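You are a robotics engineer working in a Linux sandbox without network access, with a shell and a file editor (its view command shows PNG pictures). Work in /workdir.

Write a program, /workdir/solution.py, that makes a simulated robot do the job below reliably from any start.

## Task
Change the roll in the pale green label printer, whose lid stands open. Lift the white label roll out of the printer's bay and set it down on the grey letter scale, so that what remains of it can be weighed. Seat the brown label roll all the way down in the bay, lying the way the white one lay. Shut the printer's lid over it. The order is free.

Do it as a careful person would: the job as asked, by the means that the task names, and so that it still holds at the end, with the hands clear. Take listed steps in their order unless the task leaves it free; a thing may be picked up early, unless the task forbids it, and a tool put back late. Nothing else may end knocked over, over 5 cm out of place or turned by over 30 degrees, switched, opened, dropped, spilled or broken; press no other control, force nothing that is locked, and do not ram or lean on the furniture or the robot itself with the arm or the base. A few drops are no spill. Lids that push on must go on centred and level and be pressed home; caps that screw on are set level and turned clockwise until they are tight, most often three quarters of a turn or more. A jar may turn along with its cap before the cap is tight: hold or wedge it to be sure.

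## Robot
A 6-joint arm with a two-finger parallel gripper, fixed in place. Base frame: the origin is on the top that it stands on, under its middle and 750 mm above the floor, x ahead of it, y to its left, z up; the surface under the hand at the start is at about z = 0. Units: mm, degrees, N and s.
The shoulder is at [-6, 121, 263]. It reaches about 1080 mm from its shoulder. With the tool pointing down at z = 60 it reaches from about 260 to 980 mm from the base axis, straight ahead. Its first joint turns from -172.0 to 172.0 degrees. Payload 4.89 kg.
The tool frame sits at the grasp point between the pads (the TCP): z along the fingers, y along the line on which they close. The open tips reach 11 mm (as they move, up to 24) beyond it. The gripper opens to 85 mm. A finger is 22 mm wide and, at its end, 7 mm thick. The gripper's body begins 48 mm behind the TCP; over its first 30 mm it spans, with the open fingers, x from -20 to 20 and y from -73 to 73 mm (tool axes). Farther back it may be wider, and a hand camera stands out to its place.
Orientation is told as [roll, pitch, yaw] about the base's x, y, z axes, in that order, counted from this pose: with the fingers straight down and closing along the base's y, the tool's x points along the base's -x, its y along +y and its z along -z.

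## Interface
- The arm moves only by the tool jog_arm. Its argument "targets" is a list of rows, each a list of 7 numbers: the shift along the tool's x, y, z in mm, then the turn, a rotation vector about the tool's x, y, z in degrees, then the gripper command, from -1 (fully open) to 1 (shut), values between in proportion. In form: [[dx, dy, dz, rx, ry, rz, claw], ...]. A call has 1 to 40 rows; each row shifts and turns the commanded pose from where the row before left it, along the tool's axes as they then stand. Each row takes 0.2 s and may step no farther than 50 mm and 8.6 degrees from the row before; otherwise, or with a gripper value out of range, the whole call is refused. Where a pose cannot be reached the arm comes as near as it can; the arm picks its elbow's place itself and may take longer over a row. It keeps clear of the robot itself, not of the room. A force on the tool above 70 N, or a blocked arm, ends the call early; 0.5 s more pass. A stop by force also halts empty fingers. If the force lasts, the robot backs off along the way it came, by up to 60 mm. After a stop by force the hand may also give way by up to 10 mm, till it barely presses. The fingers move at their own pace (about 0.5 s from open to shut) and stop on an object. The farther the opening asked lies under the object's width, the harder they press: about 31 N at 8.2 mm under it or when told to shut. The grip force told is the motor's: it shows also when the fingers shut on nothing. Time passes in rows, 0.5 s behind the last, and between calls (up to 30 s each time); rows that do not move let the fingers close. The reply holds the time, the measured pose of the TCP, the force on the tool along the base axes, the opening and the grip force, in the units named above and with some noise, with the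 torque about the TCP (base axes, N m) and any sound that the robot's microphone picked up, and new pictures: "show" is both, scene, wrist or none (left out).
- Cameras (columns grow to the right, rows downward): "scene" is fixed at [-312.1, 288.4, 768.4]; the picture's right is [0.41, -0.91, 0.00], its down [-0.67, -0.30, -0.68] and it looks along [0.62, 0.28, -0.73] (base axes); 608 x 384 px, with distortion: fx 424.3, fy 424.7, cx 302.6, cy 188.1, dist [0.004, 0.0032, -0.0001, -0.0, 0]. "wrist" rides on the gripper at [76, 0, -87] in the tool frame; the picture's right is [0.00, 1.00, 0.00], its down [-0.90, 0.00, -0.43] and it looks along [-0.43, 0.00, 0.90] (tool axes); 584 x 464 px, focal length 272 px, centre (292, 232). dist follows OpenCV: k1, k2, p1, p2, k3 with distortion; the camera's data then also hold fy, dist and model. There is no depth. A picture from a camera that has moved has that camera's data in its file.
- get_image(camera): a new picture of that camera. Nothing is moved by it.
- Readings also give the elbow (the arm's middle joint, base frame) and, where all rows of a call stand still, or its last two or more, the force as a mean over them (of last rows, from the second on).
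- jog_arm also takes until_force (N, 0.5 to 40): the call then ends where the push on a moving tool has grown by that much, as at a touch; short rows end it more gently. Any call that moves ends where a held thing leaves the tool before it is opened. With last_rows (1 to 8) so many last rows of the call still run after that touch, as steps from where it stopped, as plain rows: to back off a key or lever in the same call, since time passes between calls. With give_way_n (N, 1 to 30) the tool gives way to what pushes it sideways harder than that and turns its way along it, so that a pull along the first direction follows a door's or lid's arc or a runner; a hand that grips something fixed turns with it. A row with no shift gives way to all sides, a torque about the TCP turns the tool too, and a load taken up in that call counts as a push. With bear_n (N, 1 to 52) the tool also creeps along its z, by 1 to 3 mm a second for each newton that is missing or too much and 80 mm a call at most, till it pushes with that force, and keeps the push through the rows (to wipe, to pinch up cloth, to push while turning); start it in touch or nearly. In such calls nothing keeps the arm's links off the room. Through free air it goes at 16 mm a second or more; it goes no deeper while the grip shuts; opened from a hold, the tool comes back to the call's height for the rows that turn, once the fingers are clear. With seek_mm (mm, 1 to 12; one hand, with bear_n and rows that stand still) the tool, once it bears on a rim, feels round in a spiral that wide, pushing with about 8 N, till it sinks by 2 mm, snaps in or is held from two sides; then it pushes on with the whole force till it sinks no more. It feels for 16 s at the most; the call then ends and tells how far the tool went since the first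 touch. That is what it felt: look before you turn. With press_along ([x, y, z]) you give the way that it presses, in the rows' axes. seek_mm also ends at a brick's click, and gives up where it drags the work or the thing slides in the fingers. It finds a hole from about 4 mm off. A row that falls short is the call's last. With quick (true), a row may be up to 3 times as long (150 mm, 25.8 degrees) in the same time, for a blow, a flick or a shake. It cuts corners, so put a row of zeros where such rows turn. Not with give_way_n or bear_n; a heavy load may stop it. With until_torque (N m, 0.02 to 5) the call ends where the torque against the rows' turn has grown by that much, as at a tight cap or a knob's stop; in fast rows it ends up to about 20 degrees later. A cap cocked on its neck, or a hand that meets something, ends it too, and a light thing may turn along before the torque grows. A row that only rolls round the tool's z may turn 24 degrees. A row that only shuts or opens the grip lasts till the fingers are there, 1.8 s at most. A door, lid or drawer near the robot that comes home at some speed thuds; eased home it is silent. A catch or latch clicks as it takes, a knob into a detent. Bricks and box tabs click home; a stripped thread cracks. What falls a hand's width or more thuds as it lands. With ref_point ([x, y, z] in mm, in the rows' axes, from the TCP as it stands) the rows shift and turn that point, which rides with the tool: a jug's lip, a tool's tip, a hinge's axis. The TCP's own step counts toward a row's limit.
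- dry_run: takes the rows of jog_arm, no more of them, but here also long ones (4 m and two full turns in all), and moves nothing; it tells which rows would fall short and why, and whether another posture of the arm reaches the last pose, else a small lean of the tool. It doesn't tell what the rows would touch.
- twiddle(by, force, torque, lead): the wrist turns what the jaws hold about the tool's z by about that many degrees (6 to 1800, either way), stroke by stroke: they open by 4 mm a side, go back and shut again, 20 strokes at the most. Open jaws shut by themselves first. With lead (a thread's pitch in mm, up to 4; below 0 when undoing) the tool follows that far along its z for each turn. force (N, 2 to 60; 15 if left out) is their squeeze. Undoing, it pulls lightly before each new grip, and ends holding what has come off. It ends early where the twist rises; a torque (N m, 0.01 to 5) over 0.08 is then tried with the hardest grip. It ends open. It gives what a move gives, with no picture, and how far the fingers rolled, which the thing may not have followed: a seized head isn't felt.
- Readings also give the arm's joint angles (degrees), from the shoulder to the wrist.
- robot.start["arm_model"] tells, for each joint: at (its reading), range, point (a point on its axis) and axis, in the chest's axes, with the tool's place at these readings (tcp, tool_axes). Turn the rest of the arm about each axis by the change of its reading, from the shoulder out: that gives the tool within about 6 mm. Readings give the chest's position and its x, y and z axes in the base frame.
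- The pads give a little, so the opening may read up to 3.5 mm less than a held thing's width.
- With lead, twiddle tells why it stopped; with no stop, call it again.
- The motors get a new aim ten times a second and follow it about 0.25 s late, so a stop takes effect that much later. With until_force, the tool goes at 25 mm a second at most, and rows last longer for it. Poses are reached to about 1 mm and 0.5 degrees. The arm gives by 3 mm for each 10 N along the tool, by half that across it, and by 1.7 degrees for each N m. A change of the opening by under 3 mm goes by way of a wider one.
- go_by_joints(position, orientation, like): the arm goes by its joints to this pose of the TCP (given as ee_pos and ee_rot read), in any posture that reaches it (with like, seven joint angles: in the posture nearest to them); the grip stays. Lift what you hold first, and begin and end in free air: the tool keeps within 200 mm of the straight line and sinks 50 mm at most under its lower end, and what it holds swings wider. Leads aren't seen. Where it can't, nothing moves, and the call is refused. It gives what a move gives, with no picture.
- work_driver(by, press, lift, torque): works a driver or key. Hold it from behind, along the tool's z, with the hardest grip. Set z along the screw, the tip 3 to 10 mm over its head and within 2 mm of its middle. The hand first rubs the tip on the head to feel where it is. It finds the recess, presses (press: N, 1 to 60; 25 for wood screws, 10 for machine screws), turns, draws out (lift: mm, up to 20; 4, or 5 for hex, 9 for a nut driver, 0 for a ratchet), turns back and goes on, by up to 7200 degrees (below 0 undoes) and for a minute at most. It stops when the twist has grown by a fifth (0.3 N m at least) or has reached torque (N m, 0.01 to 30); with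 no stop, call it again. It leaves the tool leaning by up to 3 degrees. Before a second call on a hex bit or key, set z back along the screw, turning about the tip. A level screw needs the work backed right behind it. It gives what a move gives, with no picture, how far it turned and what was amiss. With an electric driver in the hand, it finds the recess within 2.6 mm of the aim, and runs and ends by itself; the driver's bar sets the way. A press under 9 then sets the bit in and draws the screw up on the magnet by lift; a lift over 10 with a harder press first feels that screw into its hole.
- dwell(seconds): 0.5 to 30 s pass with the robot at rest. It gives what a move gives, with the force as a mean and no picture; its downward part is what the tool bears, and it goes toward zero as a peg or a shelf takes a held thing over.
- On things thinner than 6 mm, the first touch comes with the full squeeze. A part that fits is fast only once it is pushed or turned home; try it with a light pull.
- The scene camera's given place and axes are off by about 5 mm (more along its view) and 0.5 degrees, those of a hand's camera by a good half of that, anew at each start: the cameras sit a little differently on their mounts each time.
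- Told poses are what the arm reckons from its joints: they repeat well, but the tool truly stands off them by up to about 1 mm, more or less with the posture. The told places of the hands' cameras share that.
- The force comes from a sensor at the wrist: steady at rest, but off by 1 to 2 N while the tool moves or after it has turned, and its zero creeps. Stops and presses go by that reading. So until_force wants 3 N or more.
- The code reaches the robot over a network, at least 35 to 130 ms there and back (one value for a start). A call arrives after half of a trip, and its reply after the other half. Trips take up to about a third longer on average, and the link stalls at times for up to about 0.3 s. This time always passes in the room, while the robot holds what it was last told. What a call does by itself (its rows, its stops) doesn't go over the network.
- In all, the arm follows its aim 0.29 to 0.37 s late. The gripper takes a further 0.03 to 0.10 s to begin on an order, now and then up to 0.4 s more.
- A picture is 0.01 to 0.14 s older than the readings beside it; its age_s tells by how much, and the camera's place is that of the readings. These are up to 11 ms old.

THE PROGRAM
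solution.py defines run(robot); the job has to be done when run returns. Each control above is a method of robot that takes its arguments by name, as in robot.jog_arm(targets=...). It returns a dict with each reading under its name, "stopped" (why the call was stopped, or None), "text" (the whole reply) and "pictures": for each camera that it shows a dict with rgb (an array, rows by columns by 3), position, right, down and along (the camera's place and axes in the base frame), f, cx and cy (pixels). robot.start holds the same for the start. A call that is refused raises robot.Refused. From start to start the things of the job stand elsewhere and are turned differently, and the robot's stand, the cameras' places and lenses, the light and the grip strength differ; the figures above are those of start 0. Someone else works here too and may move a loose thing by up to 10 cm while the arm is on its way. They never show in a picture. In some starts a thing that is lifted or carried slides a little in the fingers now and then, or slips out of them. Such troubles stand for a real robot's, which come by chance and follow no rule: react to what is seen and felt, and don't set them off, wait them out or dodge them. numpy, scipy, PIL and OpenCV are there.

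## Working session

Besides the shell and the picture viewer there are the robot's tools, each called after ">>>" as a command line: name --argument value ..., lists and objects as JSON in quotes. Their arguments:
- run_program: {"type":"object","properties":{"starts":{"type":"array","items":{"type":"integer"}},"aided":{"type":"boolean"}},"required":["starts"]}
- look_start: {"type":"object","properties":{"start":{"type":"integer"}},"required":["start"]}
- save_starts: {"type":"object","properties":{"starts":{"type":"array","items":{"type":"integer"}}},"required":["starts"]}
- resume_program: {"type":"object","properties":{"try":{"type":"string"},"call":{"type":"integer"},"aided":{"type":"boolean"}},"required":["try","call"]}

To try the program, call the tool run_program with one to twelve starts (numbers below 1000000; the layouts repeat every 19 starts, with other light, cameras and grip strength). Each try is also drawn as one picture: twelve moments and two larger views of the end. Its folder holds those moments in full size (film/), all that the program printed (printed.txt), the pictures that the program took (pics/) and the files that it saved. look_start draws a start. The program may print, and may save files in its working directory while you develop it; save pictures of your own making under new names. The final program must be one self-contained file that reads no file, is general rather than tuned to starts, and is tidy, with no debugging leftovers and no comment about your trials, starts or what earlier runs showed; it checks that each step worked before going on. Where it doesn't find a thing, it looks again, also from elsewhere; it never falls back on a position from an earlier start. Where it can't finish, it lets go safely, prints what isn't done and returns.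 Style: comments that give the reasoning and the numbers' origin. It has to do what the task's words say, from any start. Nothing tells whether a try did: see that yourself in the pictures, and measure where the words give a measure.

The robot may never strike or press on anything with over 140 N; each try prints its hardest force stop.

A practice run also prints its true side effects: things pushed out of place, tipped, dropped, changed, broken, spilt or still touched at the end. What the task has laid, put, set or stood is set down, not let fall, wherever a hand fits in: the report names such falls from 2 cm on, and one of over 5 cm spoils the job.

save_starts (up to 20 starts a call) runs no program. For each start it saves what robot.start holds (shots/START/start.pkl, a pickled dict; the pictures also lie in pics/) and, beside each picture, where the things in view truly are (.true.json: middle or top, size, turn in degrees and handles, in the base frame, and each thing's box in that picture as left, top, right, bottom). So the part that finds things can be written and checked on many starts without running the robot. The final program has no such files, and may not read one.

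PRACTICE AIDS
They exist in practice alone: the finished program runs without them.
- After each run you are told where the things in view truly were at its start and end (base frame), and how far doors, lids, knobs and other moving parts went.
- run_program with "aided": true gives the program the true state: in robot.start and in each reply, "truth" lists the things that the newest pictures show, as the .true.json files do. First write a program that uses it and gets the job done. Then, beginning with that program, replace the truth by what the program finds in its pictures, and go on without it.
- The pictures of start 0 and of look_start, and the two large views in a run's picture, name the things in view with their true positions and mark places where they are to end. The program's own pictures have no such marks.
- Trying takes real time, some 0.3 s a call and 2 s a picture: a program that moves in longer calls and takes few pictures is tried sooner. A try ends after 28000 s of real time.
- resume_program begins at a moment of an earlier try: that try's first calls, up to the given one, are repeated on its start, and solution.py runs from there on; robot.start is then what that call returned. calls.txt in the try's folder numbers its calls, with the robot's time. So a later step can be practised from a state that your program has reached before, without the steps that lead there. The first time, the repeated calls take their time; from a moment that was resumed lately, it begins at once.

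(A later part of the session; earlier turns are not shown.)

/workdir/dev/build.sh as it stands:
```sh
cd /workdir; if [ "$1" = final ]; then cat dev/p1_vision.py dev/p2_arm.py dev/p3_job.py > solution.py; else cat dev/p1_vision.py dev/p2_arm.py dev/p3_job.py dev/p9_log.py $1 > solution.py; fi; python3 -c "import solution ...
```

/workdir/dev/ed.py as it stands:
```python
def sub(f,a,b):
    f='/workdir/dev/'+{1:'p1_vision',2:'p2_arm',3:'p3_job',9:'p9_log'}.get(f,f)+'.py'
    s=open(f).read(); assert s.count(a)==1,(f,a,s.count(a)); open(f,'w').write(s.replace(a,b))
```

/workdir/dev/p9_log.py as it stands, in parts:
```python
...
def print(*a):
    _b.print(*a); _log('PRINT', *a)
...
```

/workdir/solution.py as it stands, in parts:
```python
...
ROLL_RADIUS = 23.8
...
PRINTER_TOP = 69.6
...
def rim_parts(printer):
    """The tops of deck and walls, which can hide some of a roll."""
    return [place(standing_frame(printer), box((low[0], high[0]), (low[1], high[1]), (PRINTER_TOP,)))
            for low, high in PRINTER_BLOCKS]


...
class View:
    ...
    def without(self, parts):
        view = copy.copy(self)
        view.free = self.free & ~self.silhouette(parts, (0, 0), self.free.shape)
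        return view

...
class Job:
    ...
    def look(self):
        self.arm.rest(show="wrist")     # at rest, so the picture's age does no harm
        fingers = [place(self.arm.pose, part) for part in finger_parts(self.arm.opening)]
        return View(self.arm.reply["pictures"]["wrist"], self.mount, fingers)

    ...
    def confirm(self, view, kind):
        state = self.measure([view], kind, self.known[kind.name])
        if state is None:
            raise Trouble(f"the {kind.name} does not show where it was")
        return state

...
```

```bash
cd /workdir && sed -n 860,1262p solution.py
```

```text
    def over_printer(self, point):
        x, y, _ = relative(self.printer, point[:3])
        return PRINTER_FRONT < x < PRINTER_BACK and abs(y) < PRINTER_SIDE

    def by_printer(self, position, turn=0.0, lean=0.0):
        return standing_frame(self.printer) @ hand_pose(position, turn, lean)

    # ---- getting about with an empty hand
    def route(self, target):
        """Up, across and down."""
        ends = [at_height(pose, TRAVEL_HEIGHT) for pose in (self.arm.aim, target)
                if pose[2, 3] < TRAVEL_HEIGHT - 5]
        return [*ends, target]

    def travel(self, target):
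        self.arm.move(*self.route(target))

    def gaze(self, point, height, farthest, steepest):
        """A pose with the camera nearly over the point, or leant towards it if it is
        too far. The point then shows in the picture's upper half, clear of the fingers."""
        radius, bearing = self.arm.polar(point)
        stand = np.clip(radius - 45, 250, farthest - CAMERA_IN_TOOL[0])
        lean = np.clip(np.degrees(np.arctan2(radius - stand, height + 50)) - 10, 0, steepest)
        return hand_pose(self.arm.from_polar(stand + CAMERA_IN_TOOL[0], bearing, height), bearing, lean)

    # ---- looking
    def look(self):
        self.arm.rest(show="wrist")     # at rest, so the picture's age does no harm
        fingers = [place(self.arm.pose, part) for part in finger_parts(self.arm.opening)]
        return View(self.arm.reply["pictures"]["wrist"], self.mount, fingers)

    def look_down_on(self, point, aside=0.0):
        # The arm reaches 880 at this height with the fingers down.
        self.travel(self.gaze(point, TRAVEL_HEIGHT, 855, 35) @ frame((0, aside, 0)))
        if self.arm.opening < FULL_OPENING - 3:
            self.arm.set_opening(FULL_OPENING)
        self.overhead.append(self.look())
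        return self.overhead[-1]

    def look_out_at(self, point):
        """A list of the one view from afar; empty if the robot's own body is in the way."""
        lookout = self.gaze(point, LOOKOUT_HEIGHT, LOOKOUT_RADIUS, 25)
        if not self.arm.reaches(*self.route(lookout)):
            return []
        self.travel(lookout)
        return [self.look()]

    def scene(self):
        return View(self.robot.get_image(camera="scene")["pictures"]["scene"])

    def measure(self, views, kind, *guesses):
        """The thing's exact state if it lies close to one of the guesses, else None."""
        fits = [fit_outline(views, kind, guess, kind.spread) for guess in guesses]
        for state, support in sorted(fits, key=lambda fit: -fit.support):
            if (support >= kind.least_support and kind.heights[0] < state[2] < kind.heights[1]
                    and (not kind.is_roll or has_colour(views, kind, state[None, :3]).all())):
                self.known[kind.name] = state
                return state
        return None

    def confirm(self, view, kind):
        state = self.measure([view], kind, self.known[kind.name])
        if state is None:
            raise Trouble(f"the {kind.name} does not show where it was")
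        return state

    def recognise(self, view, kind, near):
        like = self.known.get(kind.name)
        guesses = [state for _, state in sightings(view, kind, like) if apart(state, near) < MOVED_BY]
        return self.measure([view], kind, near, *guesses[:3])

    def inspect(self, kind, near):
        """Look for the thing near a state. A roll takes two views, as one leaves
        its height and slope in doubt."""
        if not kind.is_roll:
            return self.recognise(self.look_down_on(near), kind, near)
        views = [self.look_down_on(near, aside) for aside in (-45, 45)]
        return self.measure(views, kind, near, *roll_guesses(views, kind, near, MOVED_BY))

    def could_be(self, kind, state):
        """Within the arm's range, and no farther from its last place than a roll runs."""
        radius, bearing = self.arm.polar(state)
        return radius < 1150 and abs(bearing) < SWEEP and apart(state, self.known.get(kind.name, state)) < 450

    def surely_open_above(self, point):
        near = [(self.arm.hub, LOOKOUT_RADIUS), (self.known.get(PRINTER.name), 400),
                (self.known.get(SCALE.name), 170)]
        return any(middle is not None and apart(point, middle) < radius for middle, radius in near)

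    def wide_views(self):
        """The hand's latest view from above, then its views from a fan of lookouts;
        with each, the fixed camera's anew, as the arm may have been in its way."""
        yield [*self.overhead[-1:], self.scene()]
        _, middle = self.arm.polar(self.known.get(PRINTER.name, self.arm.hub + (1, 0)))
        for swing, radius in itertools.product((0, 30, -30, 60, -60, 90, -90), (900, 400)):
            bearing = np.clip(middle + swing, -SWEEP, SWEEP)
            yield [*self.look_out_at(self.arm.from_polar(radius, bearing, 0)), self.scene()]

    def find(self, kind):
        """Look where the thing last was, then everywhere, checking each sighting from close by."""
        if kind.name in self.known and self.inspect(kind, self.known[kind.name]) is not None:
            return self.known[kind.name]
        checked = []
        for views in self.wide_views():
            found = [seen for view in views for seen in sightings(view, kind) if self.could_be(kind, seen[1])]
            for score, state in best_first(found)[:4]:
                if sum(apart(state, other) < 40 for other in checked) > 1:
                    continue
                checked.append(state)
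                if not self.surely_open_above(state) and (kind.is_roll or score < 0.88):
                    # A patch on something tall seems to lie on the desk behind it.
                    # Go there only if a second viewpoint puts it in the same place.
                    if not any(apart(state, other) < 45
                               for view in self.look_out_at(state) for _, other in sightings(view, kind)):
                        continue
                if self.inspect(kind, state) is not None:
                    return self.known[kind.name]
        raise Missing(f"the {kind.name} is nowhere to be seen")

    def survey(self, kind, holder):
        """Find a roll and the thing that is to take it, and chart the desk between them."""
        self.overhead = []
        goal, roll = self.find(holder), self.find(kind)
        self.look_down_on((goal + roll) / 2)
        self.chart = Chart(self.overhead, self.printer, self.scale, roll)

    def look_at_held_roll(self):
        """Measure the held roll, which may have slid between the pads, and the printer."""
        view, tool, kind = self.look(), self.arm.pose, self.arm.held
        fits = [fit_outline([view], kind, [*place(tool, (x, 0, END_GRIP + z)), heading_of(tool), 0], (6, 6, 6, 1, 1))
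                for x, z in ((0, 0), (0, 8), (-8, 0), (8, 0))]
        state, support = max(fits, key=lambda fit: fit.support)
        if support < 0.5:
            raise Trouble(f"the {kind.name} does not show between the fingers")
        self.in_hand = frame(place(np.linalg.inv(tool), state[:3]) * (1, 0, 1)) @ FINGERS_DOWN
        self.confirm(view.without([place(roll_frame(state), 1.1 * ROLL_SHAPE)]), PRINTER)

    # ---- handling rolls
    def grip_pose(self, roll, grip):
        if grip.across:
            return backed_off(hand_pose(roll[:3], roll[3] + 90 + grip.flip, grip.lean), CROSS_GRIP)
        state = roll.copy()
        if abs(state[4]) < 4:                   # a slope this small is the fit's noise
            state[4] = 0.0
        if self.in_bay(roll):                   # give the walls up to half of the fingers' play
            off_middle = np.clip(relative(self.printer, roll[:3])[1], -3, 3)
            state[:3] -= standing_frame(self.printer)[:3, 1] * off_middle / 2
        return roll_frame(state) @ backed_off(hand_pose((0, 0, 0), grip.flip, grip.lean), END_GRIP)

    def choose_grip(self, roll):
        """The hand may face either way and lean. Take the most upright grip that is
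        within reach and keeps off things; across only if the ends cannot be had."""
        def cost(grip):
            pose = self.grip_pose(roll, grip)
            levelled = frame(yaw=roll[3]) @ np.linalg.inv(roll_frame(roll)) @ pose
            crowding = self.chart.crowding(HAND_POINTS, [backed_off(pose, back) for back in range(0, 160, 15)])
            failures = sum(np.linalg.norm(difference(pose, bad)) < 12 for bad in self.bad_grips)
            swing, _ = self.arm.turning(pose, self.by_printer((0, 0, 0)))
            # A gap of 2 to an obstacle weighs as much as changing grips.
            return (crowding + 100 * grip.across + 60 * failures + abs(swing) / 10
                    + (tilt_of(pose) ** 2 + tilt_of(levelled) ** 2) / 40)

        # The lower end of a steep roll is too near the ground.
        manners = (True,) if abs(roll[4]) > 35 else (False, True)
        for grip in sorted(map(Grip._make, itertools.product(manners, (0, 180), range(-40, 41, 10))), key=cost):
            if self.arm.reaches(*self.route(self.grip_pose(roll, grip))):
                return grip
        raise Trouble("a roll lies out of reach")

    def pick(self, kind, grip):
        # From 70 back the tips are still over the roll and the bay's rim.
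        before = self.known[kind.name]
        self.travel(backed_off(self.grip_pose(before, grip), 70))
        self.arm.set_opening(WORK_OPENING)
        roll = self.confirm(self.look().without(rim_parts(self.printer) if before[2] < 45 else []), kind)
        if np.linalg.norm((roll - before)[:3]) > 8:
            raise Trouble(f"the {kind.name} has moved")
        pose = self.grip_pose(roll, grip)
        self.bad_grips.append(pose)             # till it has proved good
        self.arm.move(backed_off(pose, 50), step=STEADY)
        if self.arm.feel(pose, step=WARY):
            if difference(self.arm.pose, pose)[0][2] > 4:
                raise Trouble(f"the fingers met something on their way to the {kind.name}")
            self.arm.move(backed_off(self.arm.aim, 2))      # the tips reach farther as they close
        self.arm.take_hold(kind, 2 * ROLL_RADIUS if grip.across else ROLL_WIDTH)
        self.bad_grips.pop()
        self.in_hand = np.linalg.inv(self.arm.aim) @ roll_frame(roll)
        self.arm.move(shifted(self.arm.aim, (0, 0, 14)), step=2 * WARY)     # gently out of the forks

    def fetch(self, kind, holder):
        """End up holding the roll by its ends. One that lies awkwardly is first
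        taken across and laid flat in the open."""
        for _ in range(3):
            self.survey(kind, holder)
            grip = self.choose_grip(self.known[kind.name])
            self.pick(kind, grip)
            if not grip.across:
                return
            self.put_aside()
        raise Trouble(f"the {kind.name} cannot be had by its ends")

    def holding(self, attitude, middle):
        """The hand turned like `attitude`, with the held roll's middle at a point."""
        return shifted(attitude, middle - (attitude @ self.in_hand)[:3, 3])

    def carry(self, attitude, *way):
        """Take the held roll through the points while the hand turns to the
        attitude, as low as roll and hand can pass."""
        start, *via, end = [np.array([*point[:2], LOW_CARRY]) for point in (self.held_at, *way)]
        ends = [shifted(pose, point - pose[:3, 3]) for pose, point in ((self.arm.aim, start), (attitude, end))]
        poses = [self.holding(pose, pose[:3, 3]) for pose in self.arm.line(*ends, 9.0, 6.0, via)]
        points = np.vstack([HAND_POINTS, place(self.in_hand, ROLL_POINTS)])
        needs = [next(lift for lift in itertools.count(0, 5)
                      if not self.chart.crowding(points, [shifted(pose, (0, 0, lift))])) for pose in poses]
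        needs[0] = max(needs[0], self.held_at[2] - LOW_CARRY)
        # It rises and sinks by no more than it goes on.
        lifts = [max(need - 9.0 * abs(there - here) for there, need in enumerate(needs))
                 for here in range(len(poses))]
        self.arm.move(*[shifted(pose, (0, 0, lift)) for pose, lift in zip(poses, lifts)], step=STEADY)

    def carry_to(self, attitude, goal):
        if self.over_printer(self.held_at):
            x, y, _ = relative(self.printer, self.held_at)
            x = STRIP if self.in_bay(self.held_at) else x
            side = np.copysign(BESIDE_PRINTER, relative(self.printer, goal)[1])
            self.carry(self.arm.aim, *place(standing_frame(self.printer), [(x, y, 0), (x, side, 0)]))
        self.carry(attitude, *self.chart.way(self.held_at, goal), goal)

    def let_go(self):
        self.arm.set_opening(WORK_OPENING)
        self.arm.move(backed_off(self.arm.aim, 25), step=2 * WARY)

    def set_down(self, ground):
        """Lower the held roll till it is felt to rest, and only then let go."""
        def at(gap):
            return self.holding(self.arm.aim, np.array([*self.held_at[:2], ground + ROLL_RADIUS + gap]))

        if not (self.arm.feel(at(8), step=WARY) or self.arm.feel(at(-10), step=CREEP)):
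            raise Trouble(f"the {self.arm.held.name} met nothing to rest on")
        self.known[self.arm.held.name] = np.array([*self.held_at, heading_of(self.arm.aim @ self.in_hand), 0])
        self.let_go()

    def put_aside(self):
        """Lay the held roll flat on a roomy spot close by, which the upright hand reaches."""
        radius, bearing = self.arm.polar(self.held_at)
        spot = self.chart.roomy_spot(self.arm.from_polar(np.clip(radius, 350, 780), bearing, 0))
        yaw = heading_of(self.arm.aim @ self.in_hand)
        poses = [frame((*spot[:2], ROLL_RADIUS), yaw + turn) @ np.linalg.inv(self.in_hand)
                 for turn in (0, 45, -45, 90, -90, 135, -135)]
        for pose in sorted(poses, key=lambda pose: self.chart.crowding(HAND_POINTS, [pose])):
            if self.arm.reaches(shifted(pose, (0, 0, 80)), pose):
                self.carry_to(pose, spot)
                break
        self.set_down(0.0)

    # ---- the steps
    def take_bearings(self):
        """The forks leave 1.5 of play and the told camera pose errs by twice that.
        Views of the printer from several sides and heights give the camera's true mount."""
        self.find(PRINTER)
        stations = [((-20, 0, 250), 75, 15), ((-20, 0, 250), -75, 15), ((20, 0, 250), 0, 0), ((0, 0, 155), 0, 0)]
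        views, states = [], []
        for station in stations:
            if self.arm.reaches(self.by_printer(*station)):
                self.arm.move(self.by_printer(*station))
                views.append(self.look())
                states.append(self.recognise(views[-1], PRINTER, self.printer))
                if states[-1] is None:
                    raise Trouble("the printer does not show where it was")
        if len(views) < 3:
            raise Trouble("the printer is out of reach")
        fit, mount = fit_mount(views, states)
        if fit.support < 0.8:
            raise Trouble("the views of the printer do not agree")
        self.known[PRINTER.name], self.mount, self.overhead = fit.state, mount, []
        self.find(SCALE)
        self.known[WHITE_ROLL.name] = np.array([*self.printer[:2], SEAT_HEIGHT, self.printer[3], 0])

    def place_on_pan(self):
        """The hand's attitude and the roll's place on the pan. For a far scale the
        hand leans outwards about the axle, and stops a little short of the middle."""
        radius, bearing = self.arm.polar(place(standing_frame(self.scale), PAN_MIDDLE))
        for lean, short in ((0, 0), (10, 0), (20, 0), (27, 10), (33, 20), (40, 25), (45, 30)):
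            attitude = hand_pose((0, 0, 0), bearing, lean)
            # With 20 of reach to spare, the elbow stays bent.
            spare = self.arm.from_polar(radius - short + 20, bearing, SCALE_TOP + ROLL_RADIUS)
            if self.arm.reaches(*self.route(self.holding(attitude, spare))):
                return attitude, self.arm.from_polar(radius - short, bearing, SCALE_TOP)
        raise Missing("the scale is out of reach")

    def white_roll_on_pan(self):
        scale, roll = self.find(SCALE), self.find(WHITE_ROLL)
        x, y, z = relative(scale, roll[:3]) - PAN_MIDDLE
        return max(abs(x), abs(y)) < PAN_HALF - ROLL_RADIUS and abs(z - ROLL_RADIUS) < 7

    def weigh_white_roll(self):
        self.fetch(WHITE_ROLL, SCALE)
        self.carry_to(*self.place_on_pan())
        self.set_down(SCALE_TOP)
        if not self.white_roll_on_pan():
            raise Trouble("the white roll does not lie on the pan")

    def lower_into_forks(self, nudge):
        """Tells whether the axle went into the slots; on the prongs it stops 10 to 12 higher."""
        def with_axle_at(height):
            return self.holding(self.by_printer((0, 0, 0)), place(standing_frame(self.printer), (nudge, 0, height)))

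        clear = PRONG_TOP + AXLE_RADIUS + 8
        self.look_at_held_roll()
        self.arm.move(with_axle_at(max(self.held_at[2] - 10, clear)), step=WARY)
        if not self.arm.feel(with_axle_at(clear), step=WARY):
            self.arm.feel(with_axle_at(SEAT_HEIGHT - 6), step=CREEP)
        if relative(self.printer, self.held_at)[2] < PRONG_TOP - 2:
            return True
        self.arm.move(shifted(self.arm.aim, (0, 0, 20)), step=2 * WARY)
        return False

    def seat_brown_roll(self):
        if self.in_bay(self.known[WHITE_ROLL.name]):
            raise Missing("the white roll is still in the bay")
        self.fetch(BROWN_ROLL, PRINTER)
        if not self.over_printer(self.held_at):
            side = np.copysign(BESIDE_PRINTER, relative(self.printer, self.held_at)[1])
            gate = self.by_printer((STRIP, side, 0))
            self.carry_to(gate, gate[:3, 3])
            self.look_at_held_roll()            # the printer must still be where it was
        way = [(0, 0, 0)] if self.in_bay(self.held_at) else [(STRIP, 0, 0), (0, 0, 0)]
        self.carry(self.by_printer((0, 0, 0)), *place(standing_frame(self.printer), way))
        # Each nudge moves on by about the slots' play.
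        if not any(self.lower_into_forks(nudge) for nudge in (0, 0, 1.5, -1.5, 3, -3)):
            raise Trouble("the brown roll's axle did not enter the forks")
        self.known[BROWN_ROLL.name] = np.array([*self.held_at, self.printer[3], 0])
        self.let_go()
        self.arm.move(backed_off(self.arm.aim, 45), step=STEADY)
        view = self.look()
        printer, roll = self.confirm(view, PRINTER), self.confirm(view, BROWN_ROLL)
        # Beside a fork, an axle end lies 12 off: 6 at the middle, and 10 degrees askew.
        off = [*relative(printer, roll[:3]) - (0, 0, SEAT_HEIGHT), wrap(roll[3] - printer[3], 180), roll[4]]
        if (np.abs(off) > (4, 7, 5, 5, 5)).any():
            raise Trouble("the brown roll does not lie down in the forks")

    def shut_lid(self):
        """The hinge holds the lid at any angle, so it is pushed all the way: by
        the two fingertips, one on each side of the tab, 70 from the hinge."""
        def pushing(angle):
            contact = place(frame(HINGE, pitch=angle), (-70, 0, LID_HALF_THICKNESS))
            # The fingers' front edges touch, 11 ahead of their middle.
            return self.by_printer(contact + (11, 0, tip_reach(WORK_OPENING)))

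        angle = self.find(PRINTER)[4]
        self.arm.set_opening(WORK_OPENING)
        behind = shifted(pushing(angle), standing_frame(self.printer)[:3, 0] * 20)
        self.travel(shifted(behind, (0, 0, 40)))
        arc = [pushing(a) for a in np.arange(angle, 8, -8)]
        if self.arm.feel(behind, *arc, pushing(8), step=5, force=12):
            raise Trouble("the lid did not swing freely")
        self.arm.feel(pushing(-6), step=CREEP / 2, force=8)     # eased home
        gap = self.arm.pose[2, 3] - pushing(0)[2, 3]
        self.printer[4] = np.degrees(gap / 70)
        if self.find(PRINTER)[4] > 3 or gap > 4:
            raise Trouble("the lid is not shut")

    def check_scale(self):
        """A roll can roll off, or be moved, while the rest is done."""
        if not self.white_roll_on_pan():
            self.weigh_white_roll()

    def withdraw(self):
        self.arm.move(at_height(self.arm.aim, max(TRAVEL_HEIGHT, self.arm.aim[2, 3])))

    def attempt(self, step):
        """Run a step, each time with the hand empty and clear, until it has
        worked; tells whether it did."""
        tries = 0.0
        while tries < TRIES:
            try:
                if self.arm.held:
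                    self.put_aside()
                elif self.arm.opening < WORK_OPENING - 3:
                    self.let_go()
                self.withdraw()
                step()
                return True
            except Trouble as trouble:
                print(trouble)
                if isinstance(trouble, Slipped):
                    self.known[trouble.kind.name] = np.array([*self.held_at[:2], ROLL_RADIUS, 0, 0])
                tries += {Slipped: 0.25, Missing: TRIES}.get(type(trouble), 1)
        return False


def run(robot):
    job = Job(robot)
    weighed = seated = shut = False
    if job.attempt(job.take_bearings):
        job.attempt(job.weigh_white_roll)
        seated = job.attempt(job.seat_brown_roll)
        shut = seated and job.attempt(job.shut_lid)
        weighed = job.attempt(job.check_scale)
    job.attempt(job.withdraw)
    for done, what in ((weighed, "white roll on the scale"), (seated, "brown roll seated"), (shut, "lid shut")):
        print(f"{'done' if done else 'NOT done'}: {what}")
```

```bash
cd /workdir/dev && cat fake.py && cat p9_log.py | head -80 && python3 - <<'E'
from ed import sub
sub(3,'''        roll = self.confirm(self.look().without(rim_parts(self.printer) if before[2] < 45 else []), kind)
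''','''        below_rim = before[2] + ROLL_RADIUS < PRINTER_TOP
        roll = self.confirm(self.look().without(rim_parts(self.printer) if below_rim else []), kind)
''')
E
cd /workdir && bash dev/build.sh final && (python3 -m pyflakes solution.py || true) && awk 'length>118' solution.py | wc -l && bash dev/build.sh dev/fake.py
```

```text
# ===== dev only: drop the roll at random places
_rng = np.random.default_rng()
_jog0 = Arm._jog
_F = {'left': None, 'n': {}}
_MAX = {'white roll': 8, 'brown roll': 5}
def _jog(self, poses, **o):
    j = _L['job']
    if not self.held: _F['left'] = None
    elif not o and _F['n'].get(self.held.name, 0) < _MAX[self.held.name]:
        if _F['left'] is None: _F['left'] = _rng.uniform(25, 120)
        for k in range(1, len(poses)):
            a, b = [(p @ j.in_hand)[:3, 3] for p in poses[k - 1:k + 1]]
            if relative(j.printer, b)[1] > -110: _F['left'] -= np.hypot(*(a - b)[:2])
            if _F['left'] <= 0:
                name = self.held.name; _F['n'][name] = _F['n'].get(name, 0) + 1; _F['left'] = None
                _jog0(self, poses[:k + 1])
                _log('FAKE', name, np.round(relative(j.printer, b)))
                self.robot.jog_arm(targets=[[0] * 6 + [1 - 2 * (self.held_width + 4) / 85]] * 3)
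                return _jog0(self, [self.aim] * 4)
    return _jog0(self, poses, **o)
Arm._jog = _jog


# ===== development logging (not part of the final program)
import pickle as _pk, traceback as _tb, sys as _sys, builtins as _b
_run, _measure, _fm, _cg, _lh, _carry = run, Job.measure, fit_mount, Job.choose_grip, Job.look_at_held_roll, Job.carry
_fit = fit_outline
_L = {'n': 0}
def _log(*a):
    if 'f' in _L: _b.print(*a, file=_L['f'], flush=True)
def print(*a):
    _b.print(*a); _log('PRINT', *a)
_TN = {'printer': 'label printer lid', 'scale': 'letter scale pan', 'brown roll': 'kraft label roll', 'white roll': 'white label roll'}
_vi = View.__init__
def _vinit(self, picture, mount=None, hand=()):
    _vi(self, picture, mount, hand); _L['n'] += 1; self.id = _L['n']; self.truth = _L.get('truth')
    p = dict(picture); p['rgb'] = cv2.imencode('.png', p['rgb'])[1]
    _L['views'][self.id] = (p, mount, hand, self.truth, _L['last'])
View.__init__ = _vinit
def fit_outline(views, kind, guess, spread):
    f = _fit(views, kind, guess, spread)
    _L['fits'].append(('', [v.id for v in views], kind.name, np.array(guess, float), f.state.copy(), np.array([f.support])))
    return f
def _truth(kind):
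    t = [x for x in (_L.get('truth') or []) if x['name'] == _TN[kind.name]]
    return [t[0].get(q) for q in ('pivot' if kind is PRINTER else 'centre', 'top', 'yaw', 'foot_top_z', 'now') if q in t[0]] if t else ''
def _m(self, views, kind, *guesses):
    n = len(_L['fits']); r = _measure(self, views, kind, *guesses); fs = _L['fits'][n:]; f = max(fs, key=lambda f: f[5][0])
    who = '<'.join(x.name for x in _tb.extract_stack()[-2:-5:-1])
    _log('  FIT', who, f[1], kind.name, 'NONE' if r is None else 'ok', np.round(f[4] if r is None else r, 1).tolist(), 'sup', [round(float(g[5][0]), 2) for g in fs[:5]], round(f[5][0], 2), _truth(kind))
    return r
Job.measure = _m
def fit_mount(views, states):
    r = _fm(views, states); _log('  MOUNT', np.round(r[0].state, 1).tolist(), round(r[0].support, 2), np.round(r[1], 2), _truth(PRINTER)); return r
def _c(self, roll):
    g = _cg(self, roll); _log('  GRIP', g, 'rel', np.round(relative(self.printer, roll[:3]), 1), round(wrap(roll[3] - self.printer[3], 180), 1), round(roll[4], 1))
    _L['charts'].append(([v.id for v in self.overhead], self.printer.copy(), self.scale.copy(), roll.copy())); return g
Job.choose_grip = _c
def _h(self):
    try: _lh(self)
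    finally: _log('  HELD', np.round(self.in_hand[:3, 3], 1), np.round(self.held_at, 1), _truth(BROWN_ROLL))
Job.look_at_held_roll = _h
_ji = Job.__init__
def _jinit(self, robot): _ji(self, robot); _L['job'] = self
Job.__init__ = _jinit
class _Robot:
    def __init__(s, r): s.r = r; s.start = r.start; s.Refused = r.Refused; s.n = 0
    def __getattr__(s, name):
        def call(**k):
            o = getattr(s.r, name)(**k); s.n += 1
            if o.get('pictures'): _L['truth'] = o.get('truth')
            if 'ee_pos' in o:
                _L['last'] = {q: o[q] for q in ('ee_pos', 'ee_rot', 'width')}
                who = '<'.join([x.name for x in _tb.extract_stack()[-3::-1] if x.name[0] not in '<_'][:3])
                j = _L['job']; rel = np.round(relative(j.printer, o['ee_pos'])).astype(int).tolist() if j.known else o['ee_pos']
                _log(s.n, who, 't', o['time_s'], rel, o['ee_rot'], 'F', o['ft_force'], 'w', o['width'], o['finger_force'], o.get('heard', ''), (o['stopped'] or '')[:50])
            elif name == 'dry_run' and 'short' in o['text']: _log(s.n, 'dry', o['text'][:90])
            return o
        return call
def run(robot):
    _L.update(f=open('log.txt', 'w'), views={}, fits=[], charts=[], n=0, last=None)
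    try: _run(_Robot(robot))
    finally: _pk.dump((_L['views'], _L['fits'], _L['charts']), open('views.pkl', 'wb'))
0
python3.13: No module named pyflakes
```

>>> run_program --starts '[7,8,11]' --aided true

```text
start 7: the program ran to its end; ended at 697 s after 444 calls; force stops 0; side effects: none; picture: runs/027_start7/film.png
truly, at the start (base frame, mm): white label roll middle [69.0, 750.0, 34.0], turned -90.0 degrees; letter scale pan top [383.0, 980.0, 18.0], turned -90.0 degrees; kraft label roll middle [59.0, 439.0, 24.0], turned -30.0 degrees; label printer lid middle [127.0, 750.0, 117.0], turned to 105.0 degrees (shut 0.0, open 105.0); tape dispenser middle [310.0, 615.0, 36.0], turned -4.0 degrees; metal feather bookmark middle [346.0, 376.0, 16.0], turned -90.0 degrees; bird bookmark middle [252.0, 384.0, 15.0], turned -90.0 degrees; label printer plug middle [240.0, 720.0, 22.0], turned -90.0 degrees; highlighter cap middle [393.0, 394.0, 6.0], turned -90.0 degrees; empty wrapper middle [462.0, 522.0, 1.0], its own corners [[436.0, 567.0, 0.0], [459.0, 470.0, 1.0], [488.0, 477.0, 1.0], [465.0, 574.0, 1.0]], 100% lying open; highlighter cap middle [409.0, 393.0, 6.0], turned -90.0 degrees; acrylic organiser middle [555.0, 546.0, 75.0], turned -90.0 degrees; wrapped notebook middle [274.0, 349.0, 8.0], turned -90.0 degrees; ink pad middle [400.0, 716.0, 8.0], turned -90.0 degrees; heart corner bookmark middle [331.0, 315.0, 16.0], turned -90.0 degrees; zebra bookmark middle [233.0, 328.0, 15.0], turned -90.0 degrees
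truly, at the end (base frame, mm): white label roll middle [378.0, 963.0, 42.0], turned 163.0 degrees; letter scale pan top [383.0, 980.0, 18.0], turned -90.0 degrees; label printer lid middle [70.0, 750.0, 73.0], turned to -0.0 degrees (shut 0.0, open 105.0); label printer plug middle [240.0, 720.0, 22.0], turned -90.0 degrees; letter scale tare button middle [279.0, 925.0, 19.0], slid to -0.0 (shut 0.0, open 2.0); label printer cord middle [173.0, 748.0, 34.0]; ink pad middle [400.0, 832.0, 8.0], turned -90.0 degrees; rubber stamp middle [200.0, 940.0, 39.0], turned -90.0 degrees; ink pad middle [400.0, 716.0, 8.0], turned -90.0 degrees; letter scale middle [365.0, 980.0, 9.0], turned -90.0 degrees; tape dispenser middle [310.0, 615.0, 36.0], turned -4.0 degrees; glue stick middle [535.0, 720.0, 49.0], turned -90.0 degrees; stapler arm middle [205.0, 1089.0, 41.0], turned to -0.0 degrees (shut 0.0, open 9.0); stapler middle [205.0, 1090.0, 16.0], turned -84.0 degrees; label printer middle [16.0, 750.0, 35.0], turned -90.0 degrees; printer power key middle [-12.0, 775.0, 70.0], slid to -0.0 (shut 0.0, open 2.0)
truly, parts that move: label printer lid turns from 0 (shut) to 105 (open) degrees: 105 at the start, -0 to 105 on the way, -0 at the end; printer power key slides from 0 (shut) to 2 (open) mm: -0 at the start, -0 to -0 on the way, -0 at the end; print key slides from 0 (shut) to 2 (open) mm: -0 at the start, -0 to -0 on the way, -0 at the end; letter scale tare button slides from 0 (shut) to 2 (open) mm: -0 at the start, -0 to -0 on the way, -0 at the end; stapler arm turns from 0 (shut) to 9 (open) degrees: -0 at the start, -0 to -0 on the way, -0 at the end; clips drawer slides from 0 (shut) to 110 (open) mm: 0 at the start, 0 to 0 on the way, 0 at the end;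 tapes drawer slides from 0 (shut) to 110 (open) mm: 0 at the start, 0 to 0 on the way, 0 at the end; erasers drawer slides from 0 (shut) to 110 (open) mm: 0 at the start, 0 to 0 on the way, 0 at the end
the white roll slipped out of the fingers
the white roll slipped out of the fingers
the white roll slipped out of the fingers
the white roll slipped out of the fingers
the white roll slipped out of the fingers
the white roll slipped out of the fingers
the white roll slipped out of the fingers
the white roll slipped out of the fingers
the brown roll slipped out of the fingers
the brown roll slipped out of the fingers
the brown roll slipped out of the fingers
done: white roll on the scale
done: brown roll seated
done: lid shut

start 8: the program ran to its end; ended at 736 s after 419 calls; force stops 0; side effects: none; picture: runs/027_start8/film.png
truly, at the start (base frame, mm): white label roll middle [750.0, -69.0, 34.0], turned 180.0 degrees; letter scale pan top [980.0, -383.0, 18.0], turned 180.0 degrees; kraft label roll middle [400.0, 34.0, 24.0], turned -138.0 degrees; roll bay top [750.0, -69.0, 8.0], turned 180.0 degrees; label printer lid middle [750.0, -127.0, 117.0], turned to 105.0 degrees (shut 0.0, open 105.0); bird bookmark middle [384.0, -252.0, 15.0], turned 180.0 degrees; zebra bookmark middle [328.0, -233.0, 15.0], turned 180.0 degrees; wrapped notebook middle [349.0, -275.0, 8.0], turned 180.0 degrees; metal feather bookmark middle [376.0, -346.0, 16.0], turned 180.0 degrees; heart corner bookmark middle [314.0, -331.0, 16.0], turned 180.0 degrees; glitter pen middle [258.0, -269.0, 6.0], turned 90.0 degrees; pencil middle [268.0, -292.0, 4.0], turned 90.0 degrees; wrapped craft mat middle [211.0, -231.0, 1.0], turned 179.0 degrees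; highlighter cap middle [394.0, -393.0, 6.0], turned 180.0 degrees; pen button middle [257.0, -342.0, 6.0], slid to -0.0 (shut 0.0, open 4.0); glue tape roller middle [217.0, -298.0, 7.0], turned -180.0 degrees
truly, at the end (base frame, mm): white label roll middle [986.0, -385.0, 42.0], turned -112.0 degrees; letter scale pan top [980.0, -383.0, 18.0], turned 180.0 degrees; label printer lid middle [750.0, -70.0, 73.0], turned to -0.0 degrees (shut 0.0, open 105.0); letter scale tare button middle [925.0, -279.0, 19.0], slid to -0.0 (shut 0.0, open 2.0); rubber stamp middle [940.0, -200.0, 39.0], turned 180.0 degrees; ink pad middle [832.0, -400.0, 8.0], turned 180.0 degrees; label printer plug middle [720.0, -240.0, 22.0], turned 180.0 degrees; label printer cord middle [747.0, -173.0, 34.0]; letter scale middle [980.0, -365.0, 9.0], turned 180.0 degrees; ink pad middle [716.0, -400.0, 8.0], turned 180.0 degrees; stapler arm middle [1089.0, -206.0, 41.0], turned to -0.0 degrees (shut 0.0, open 9.0); stapler middle [1090.0, -205.0, 16.0], turned -174.0 degrees; tape dispenser middle [615.0, -310.0, 36.0], turned -94.0 degrees; glue stick middle [720.0, -535.0, 49.0], turned 180.0 degrees; printer power key middle [775.0, 12.0, 70.0], slid to -0.0 (shut 0.0, open 2.0); label printer middle [750.0, -16.0, 35.0], turned 180.0 degrees
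truly, parts that move: label printer lid turns from 0 (shut) to 105 (open) degrees: 105 at the start, -0 to 105 on the way, -0 at the end; pen button slides from 0 (shut) to 4 (open) mm: -0 at the start, -0 to -0 on the way, -0 at the end; printer power key slides from 0 (shut) to 2 (open) mm: -0 at the start, -0 to -0 on the way, -0 at the end; print key slides from 0 (shut) to 2 (open) mm: -0 at the start, -0 to -0 on the way, -0 at the end; letter scale tare button slides from 0 (shut) to 2 (open) mm: -0 at the start, -0 to -0 on the way, -0 at the end; stapler arm turns from 0 (shut) to 9 (open) degrees: -0 at the start, -0 to -0 on the way, -0 at the end; clips drawer slides from 0 (shut) to 110 (open) mm: 0 at the start, 0 to 0 on the way, 0 at the end; tapes drawer slides from 0 (shut) to 110 (open) mm: 0 at the start, 0 to 0 on the way, 0 at the end
the white roll slipped out of the fingers
the white roll slipped out of the fingers
the fingers did not close squarely on the white roll
the white roll slipped out of the fingers
the white roll slipped out of the fingers
the white roll slipped out of the fingers
the white roll slipped out of the fingers
the white roll slipped out of the fingers
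the white roll slipped out of the fingers
the white roll slipped out of the fingers
the brown roll slipped out of the fingers
the brown roll slipped out of the fingers
the brown roll slipped out of the fingers
done: white roll on the scale
done: brown roll seated
done: lid shut

start 11: the program ran to its end; ended at 571 s after 329 calls; force stops 0; side effects: none; picture: runs/027_start11/film.png
truly, at the start (base frame, mm): white label roll middle [68.0, 600.0, 34.0], turned -90.0 degrees; letter scale pan top [383.0, 830.0, 18.0], turned -90.0 degrees; kraft label roll middle [90.0, 450.0, 24.0], turned 40.0 degrees; roll bay top [68.0, 600.0, 8.0], turned -90.0 degrees; label printer lid middle [127.0, 600.0, 117.0], turned to 105.0 degrees (shut 0.0, open 105.0); print key middle [-12.0, 575.0, 70.0], slid to -0.0 (shut 0.0, open 2.0); label printer cord middle [173.0, 598.0, 34.0]; printer power key middle [-12.0, 625.0, 70.0], slid to -0.0 (shut 0.0, open 2.0); label printer plug middle [240.0, 570.0, 22.0], turned -90.0 degrees; label printer middle [16.0, 600.0, 35.0], turned -90.0 degrees; tape dispenser middle [310.0, 465.0, 36.0], turned -4.0 degrees; bird bookmark middle [252.0, 235.0, 15.0], turned -90.0 degrees; zebra bookmark middle [233.0, 179.0, 15.0], turned -90.0 degrees; wrapped notebook middle [274.0, 199.0, 8.0], turned -90.0 degrees; metal feather bookmark middle [346.0, 227.0, 16.0], turned -90.0 degrees
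truly, at the end (base frame, mm): white label roll middle [383.0, 828.0, 42.0], turned -21.0 degrees; letter scale pan top [383.0, 830.0, 18.0], turned -90.0 degrees; label printer lid middle [70.0, 601.0, 73.0], turned to -0.0 degrees (shut 0.0, open 105.0); letter scale tare button middle [279.0, 775.0, 19.0], slid to -0.0 (shut 0.0, open 2.0); letter scale middle [365.0, 830.0, 9.0], turned -90.0 degrees; rubber stamp middle [200.0, 790.0, 39.0], turned -90.0 degrees; stapler arm middle [205.0, 939.0, 41.0], turned to -0.0 degrees (shut 0.0, open 9.0); ink pad middle [403.0, 682.0, 8.0], turned -90.0 degrees; stapler middle [205.0, 940.0, 16.0], turned -84.0 degrees; label printer plug middle [240.0, 568.0, 22.0], turned -93.0 degrees; label printer cord middle [173.0, 598.0, 34.0]; ink pad middle [400.0, 566.0, 8.0], turned -90.0 degrees; dial middle [670.0, 840.0, 198.0], turned to 0.0 degrees (shut 0.0, open 355.0); timer middle [670.0, 840.0, 167.0], turned -90.0 degrees; tapes drawer middle [658.0, 846.0, 100.0], slid to 0.0 (shut 0.0, open 110.0); trinket dish middle [670.0, 735.0, 162.0], turned -90.0 degrees
truly, parts that move: label printer lid turns from 0 (shut) to 105 (open) degrees: 105 at the start, -0 to 105 on the way, -0 at the end; print key slides from 0 (shut) to 2 (open) mm: -0 at the start, -0 to -0 on the way, -0 at the end; printer power key slides from 0 (shut) to 2 (open) mm: -0 at the start, -0 to -0 on the way, -0 at the end; letter scale tare button slides from 0 (shut) to 2 (open) mm: -0 at the start, -0 to -0 on the way, -0 at the end; stapler arm turns from 0 (shut) to 9 (open) degrees: -0 at the start, -0 to -0 on the way, -0 at the end; dial turns from 0 (shut) to 355 (open) degrees: 0 at the start, 0 to 0 on the way, 0 at the end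; tapes drawer slides from 0 (shut) to 110 (open) mm: 0 at the start, 0 to 0 on the way, 0 at the end; clips drawer slides from 0 (shut) to 110 (open) mm: 0 at the start, 0 to 0 on the way, 0 at the end
the white roll slipped out of the fingers
the white roll slipped out of the fingers
the white roll slipped out of the fingers
the white roll slipped out of the fingers
the white roll slipped out of the fingers
the white roll slipped out of the fingers
the white roll slipped out of the fingers
the white roll slipped out of the fingers
the brown roll slipped out of the fingers
done: white roll on the scale
done: brown roll seated
done: lid shut
```

```bash
cd /workdir && bash dev/build.sh final && python3 - <<'E'
import ast,re,collections
src=open('solution.py').read(); t=ast.parse(src)
names=set()
for n in ast.walk(t):
    if isinstance(n,(ast.FunctionDef,ast.ClassDef)): names.add(n.name)
    elif isinstance(n,ast.Name) and isinstance(n.ctx,ast.Store): names.add(n.id)
    elif isinstance(n,ast.Attribute) and isinstance(n.ctx,ast.Store): names.add(n.attr)
    elif isinstance(n,ast.alias): names.add((n.asname or n.name).split('.')[0])
loads=collections.Counter()
for n in ast.walk(t):
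    if isinstance(n,ast.Name) and isinstance(n.ctx,ast.Load): loads[n.id]+=1
    if isinstance(n,ast.Attribute) and isinstance(n.ctx,ast.Load): loads[n.attr]+=1
print('unused:',[n for n in names if not loads[n]])
for f in ast.walk(t):
    if isinstance(f,ast.FunctionDef):
        st={n.id for n in ast.walk(f) if isinstance(n,ast.Name) and isinstance(n.ctx,ast.Store)}|{a.arg for a in f.args.args}
        ld={n.id for n in ast.walk(f) if isinstance(n,ast.Name) and isinstance(n.ctx,ast.Load)}
        u=st-ld-{'_','self'}
        if u: print(f.name,u)
print(max(map(len,src.splitlines())))
print(re.findall(r'.*(?:truth|open\(|pickle|start \d|trial run|layout).*',src))
E
md5sum solution.py
```

```text
unused: ['_', 'run']
117
[]
2dec63a8e10ddd5d9bd0290b088d4649  solution.py
```

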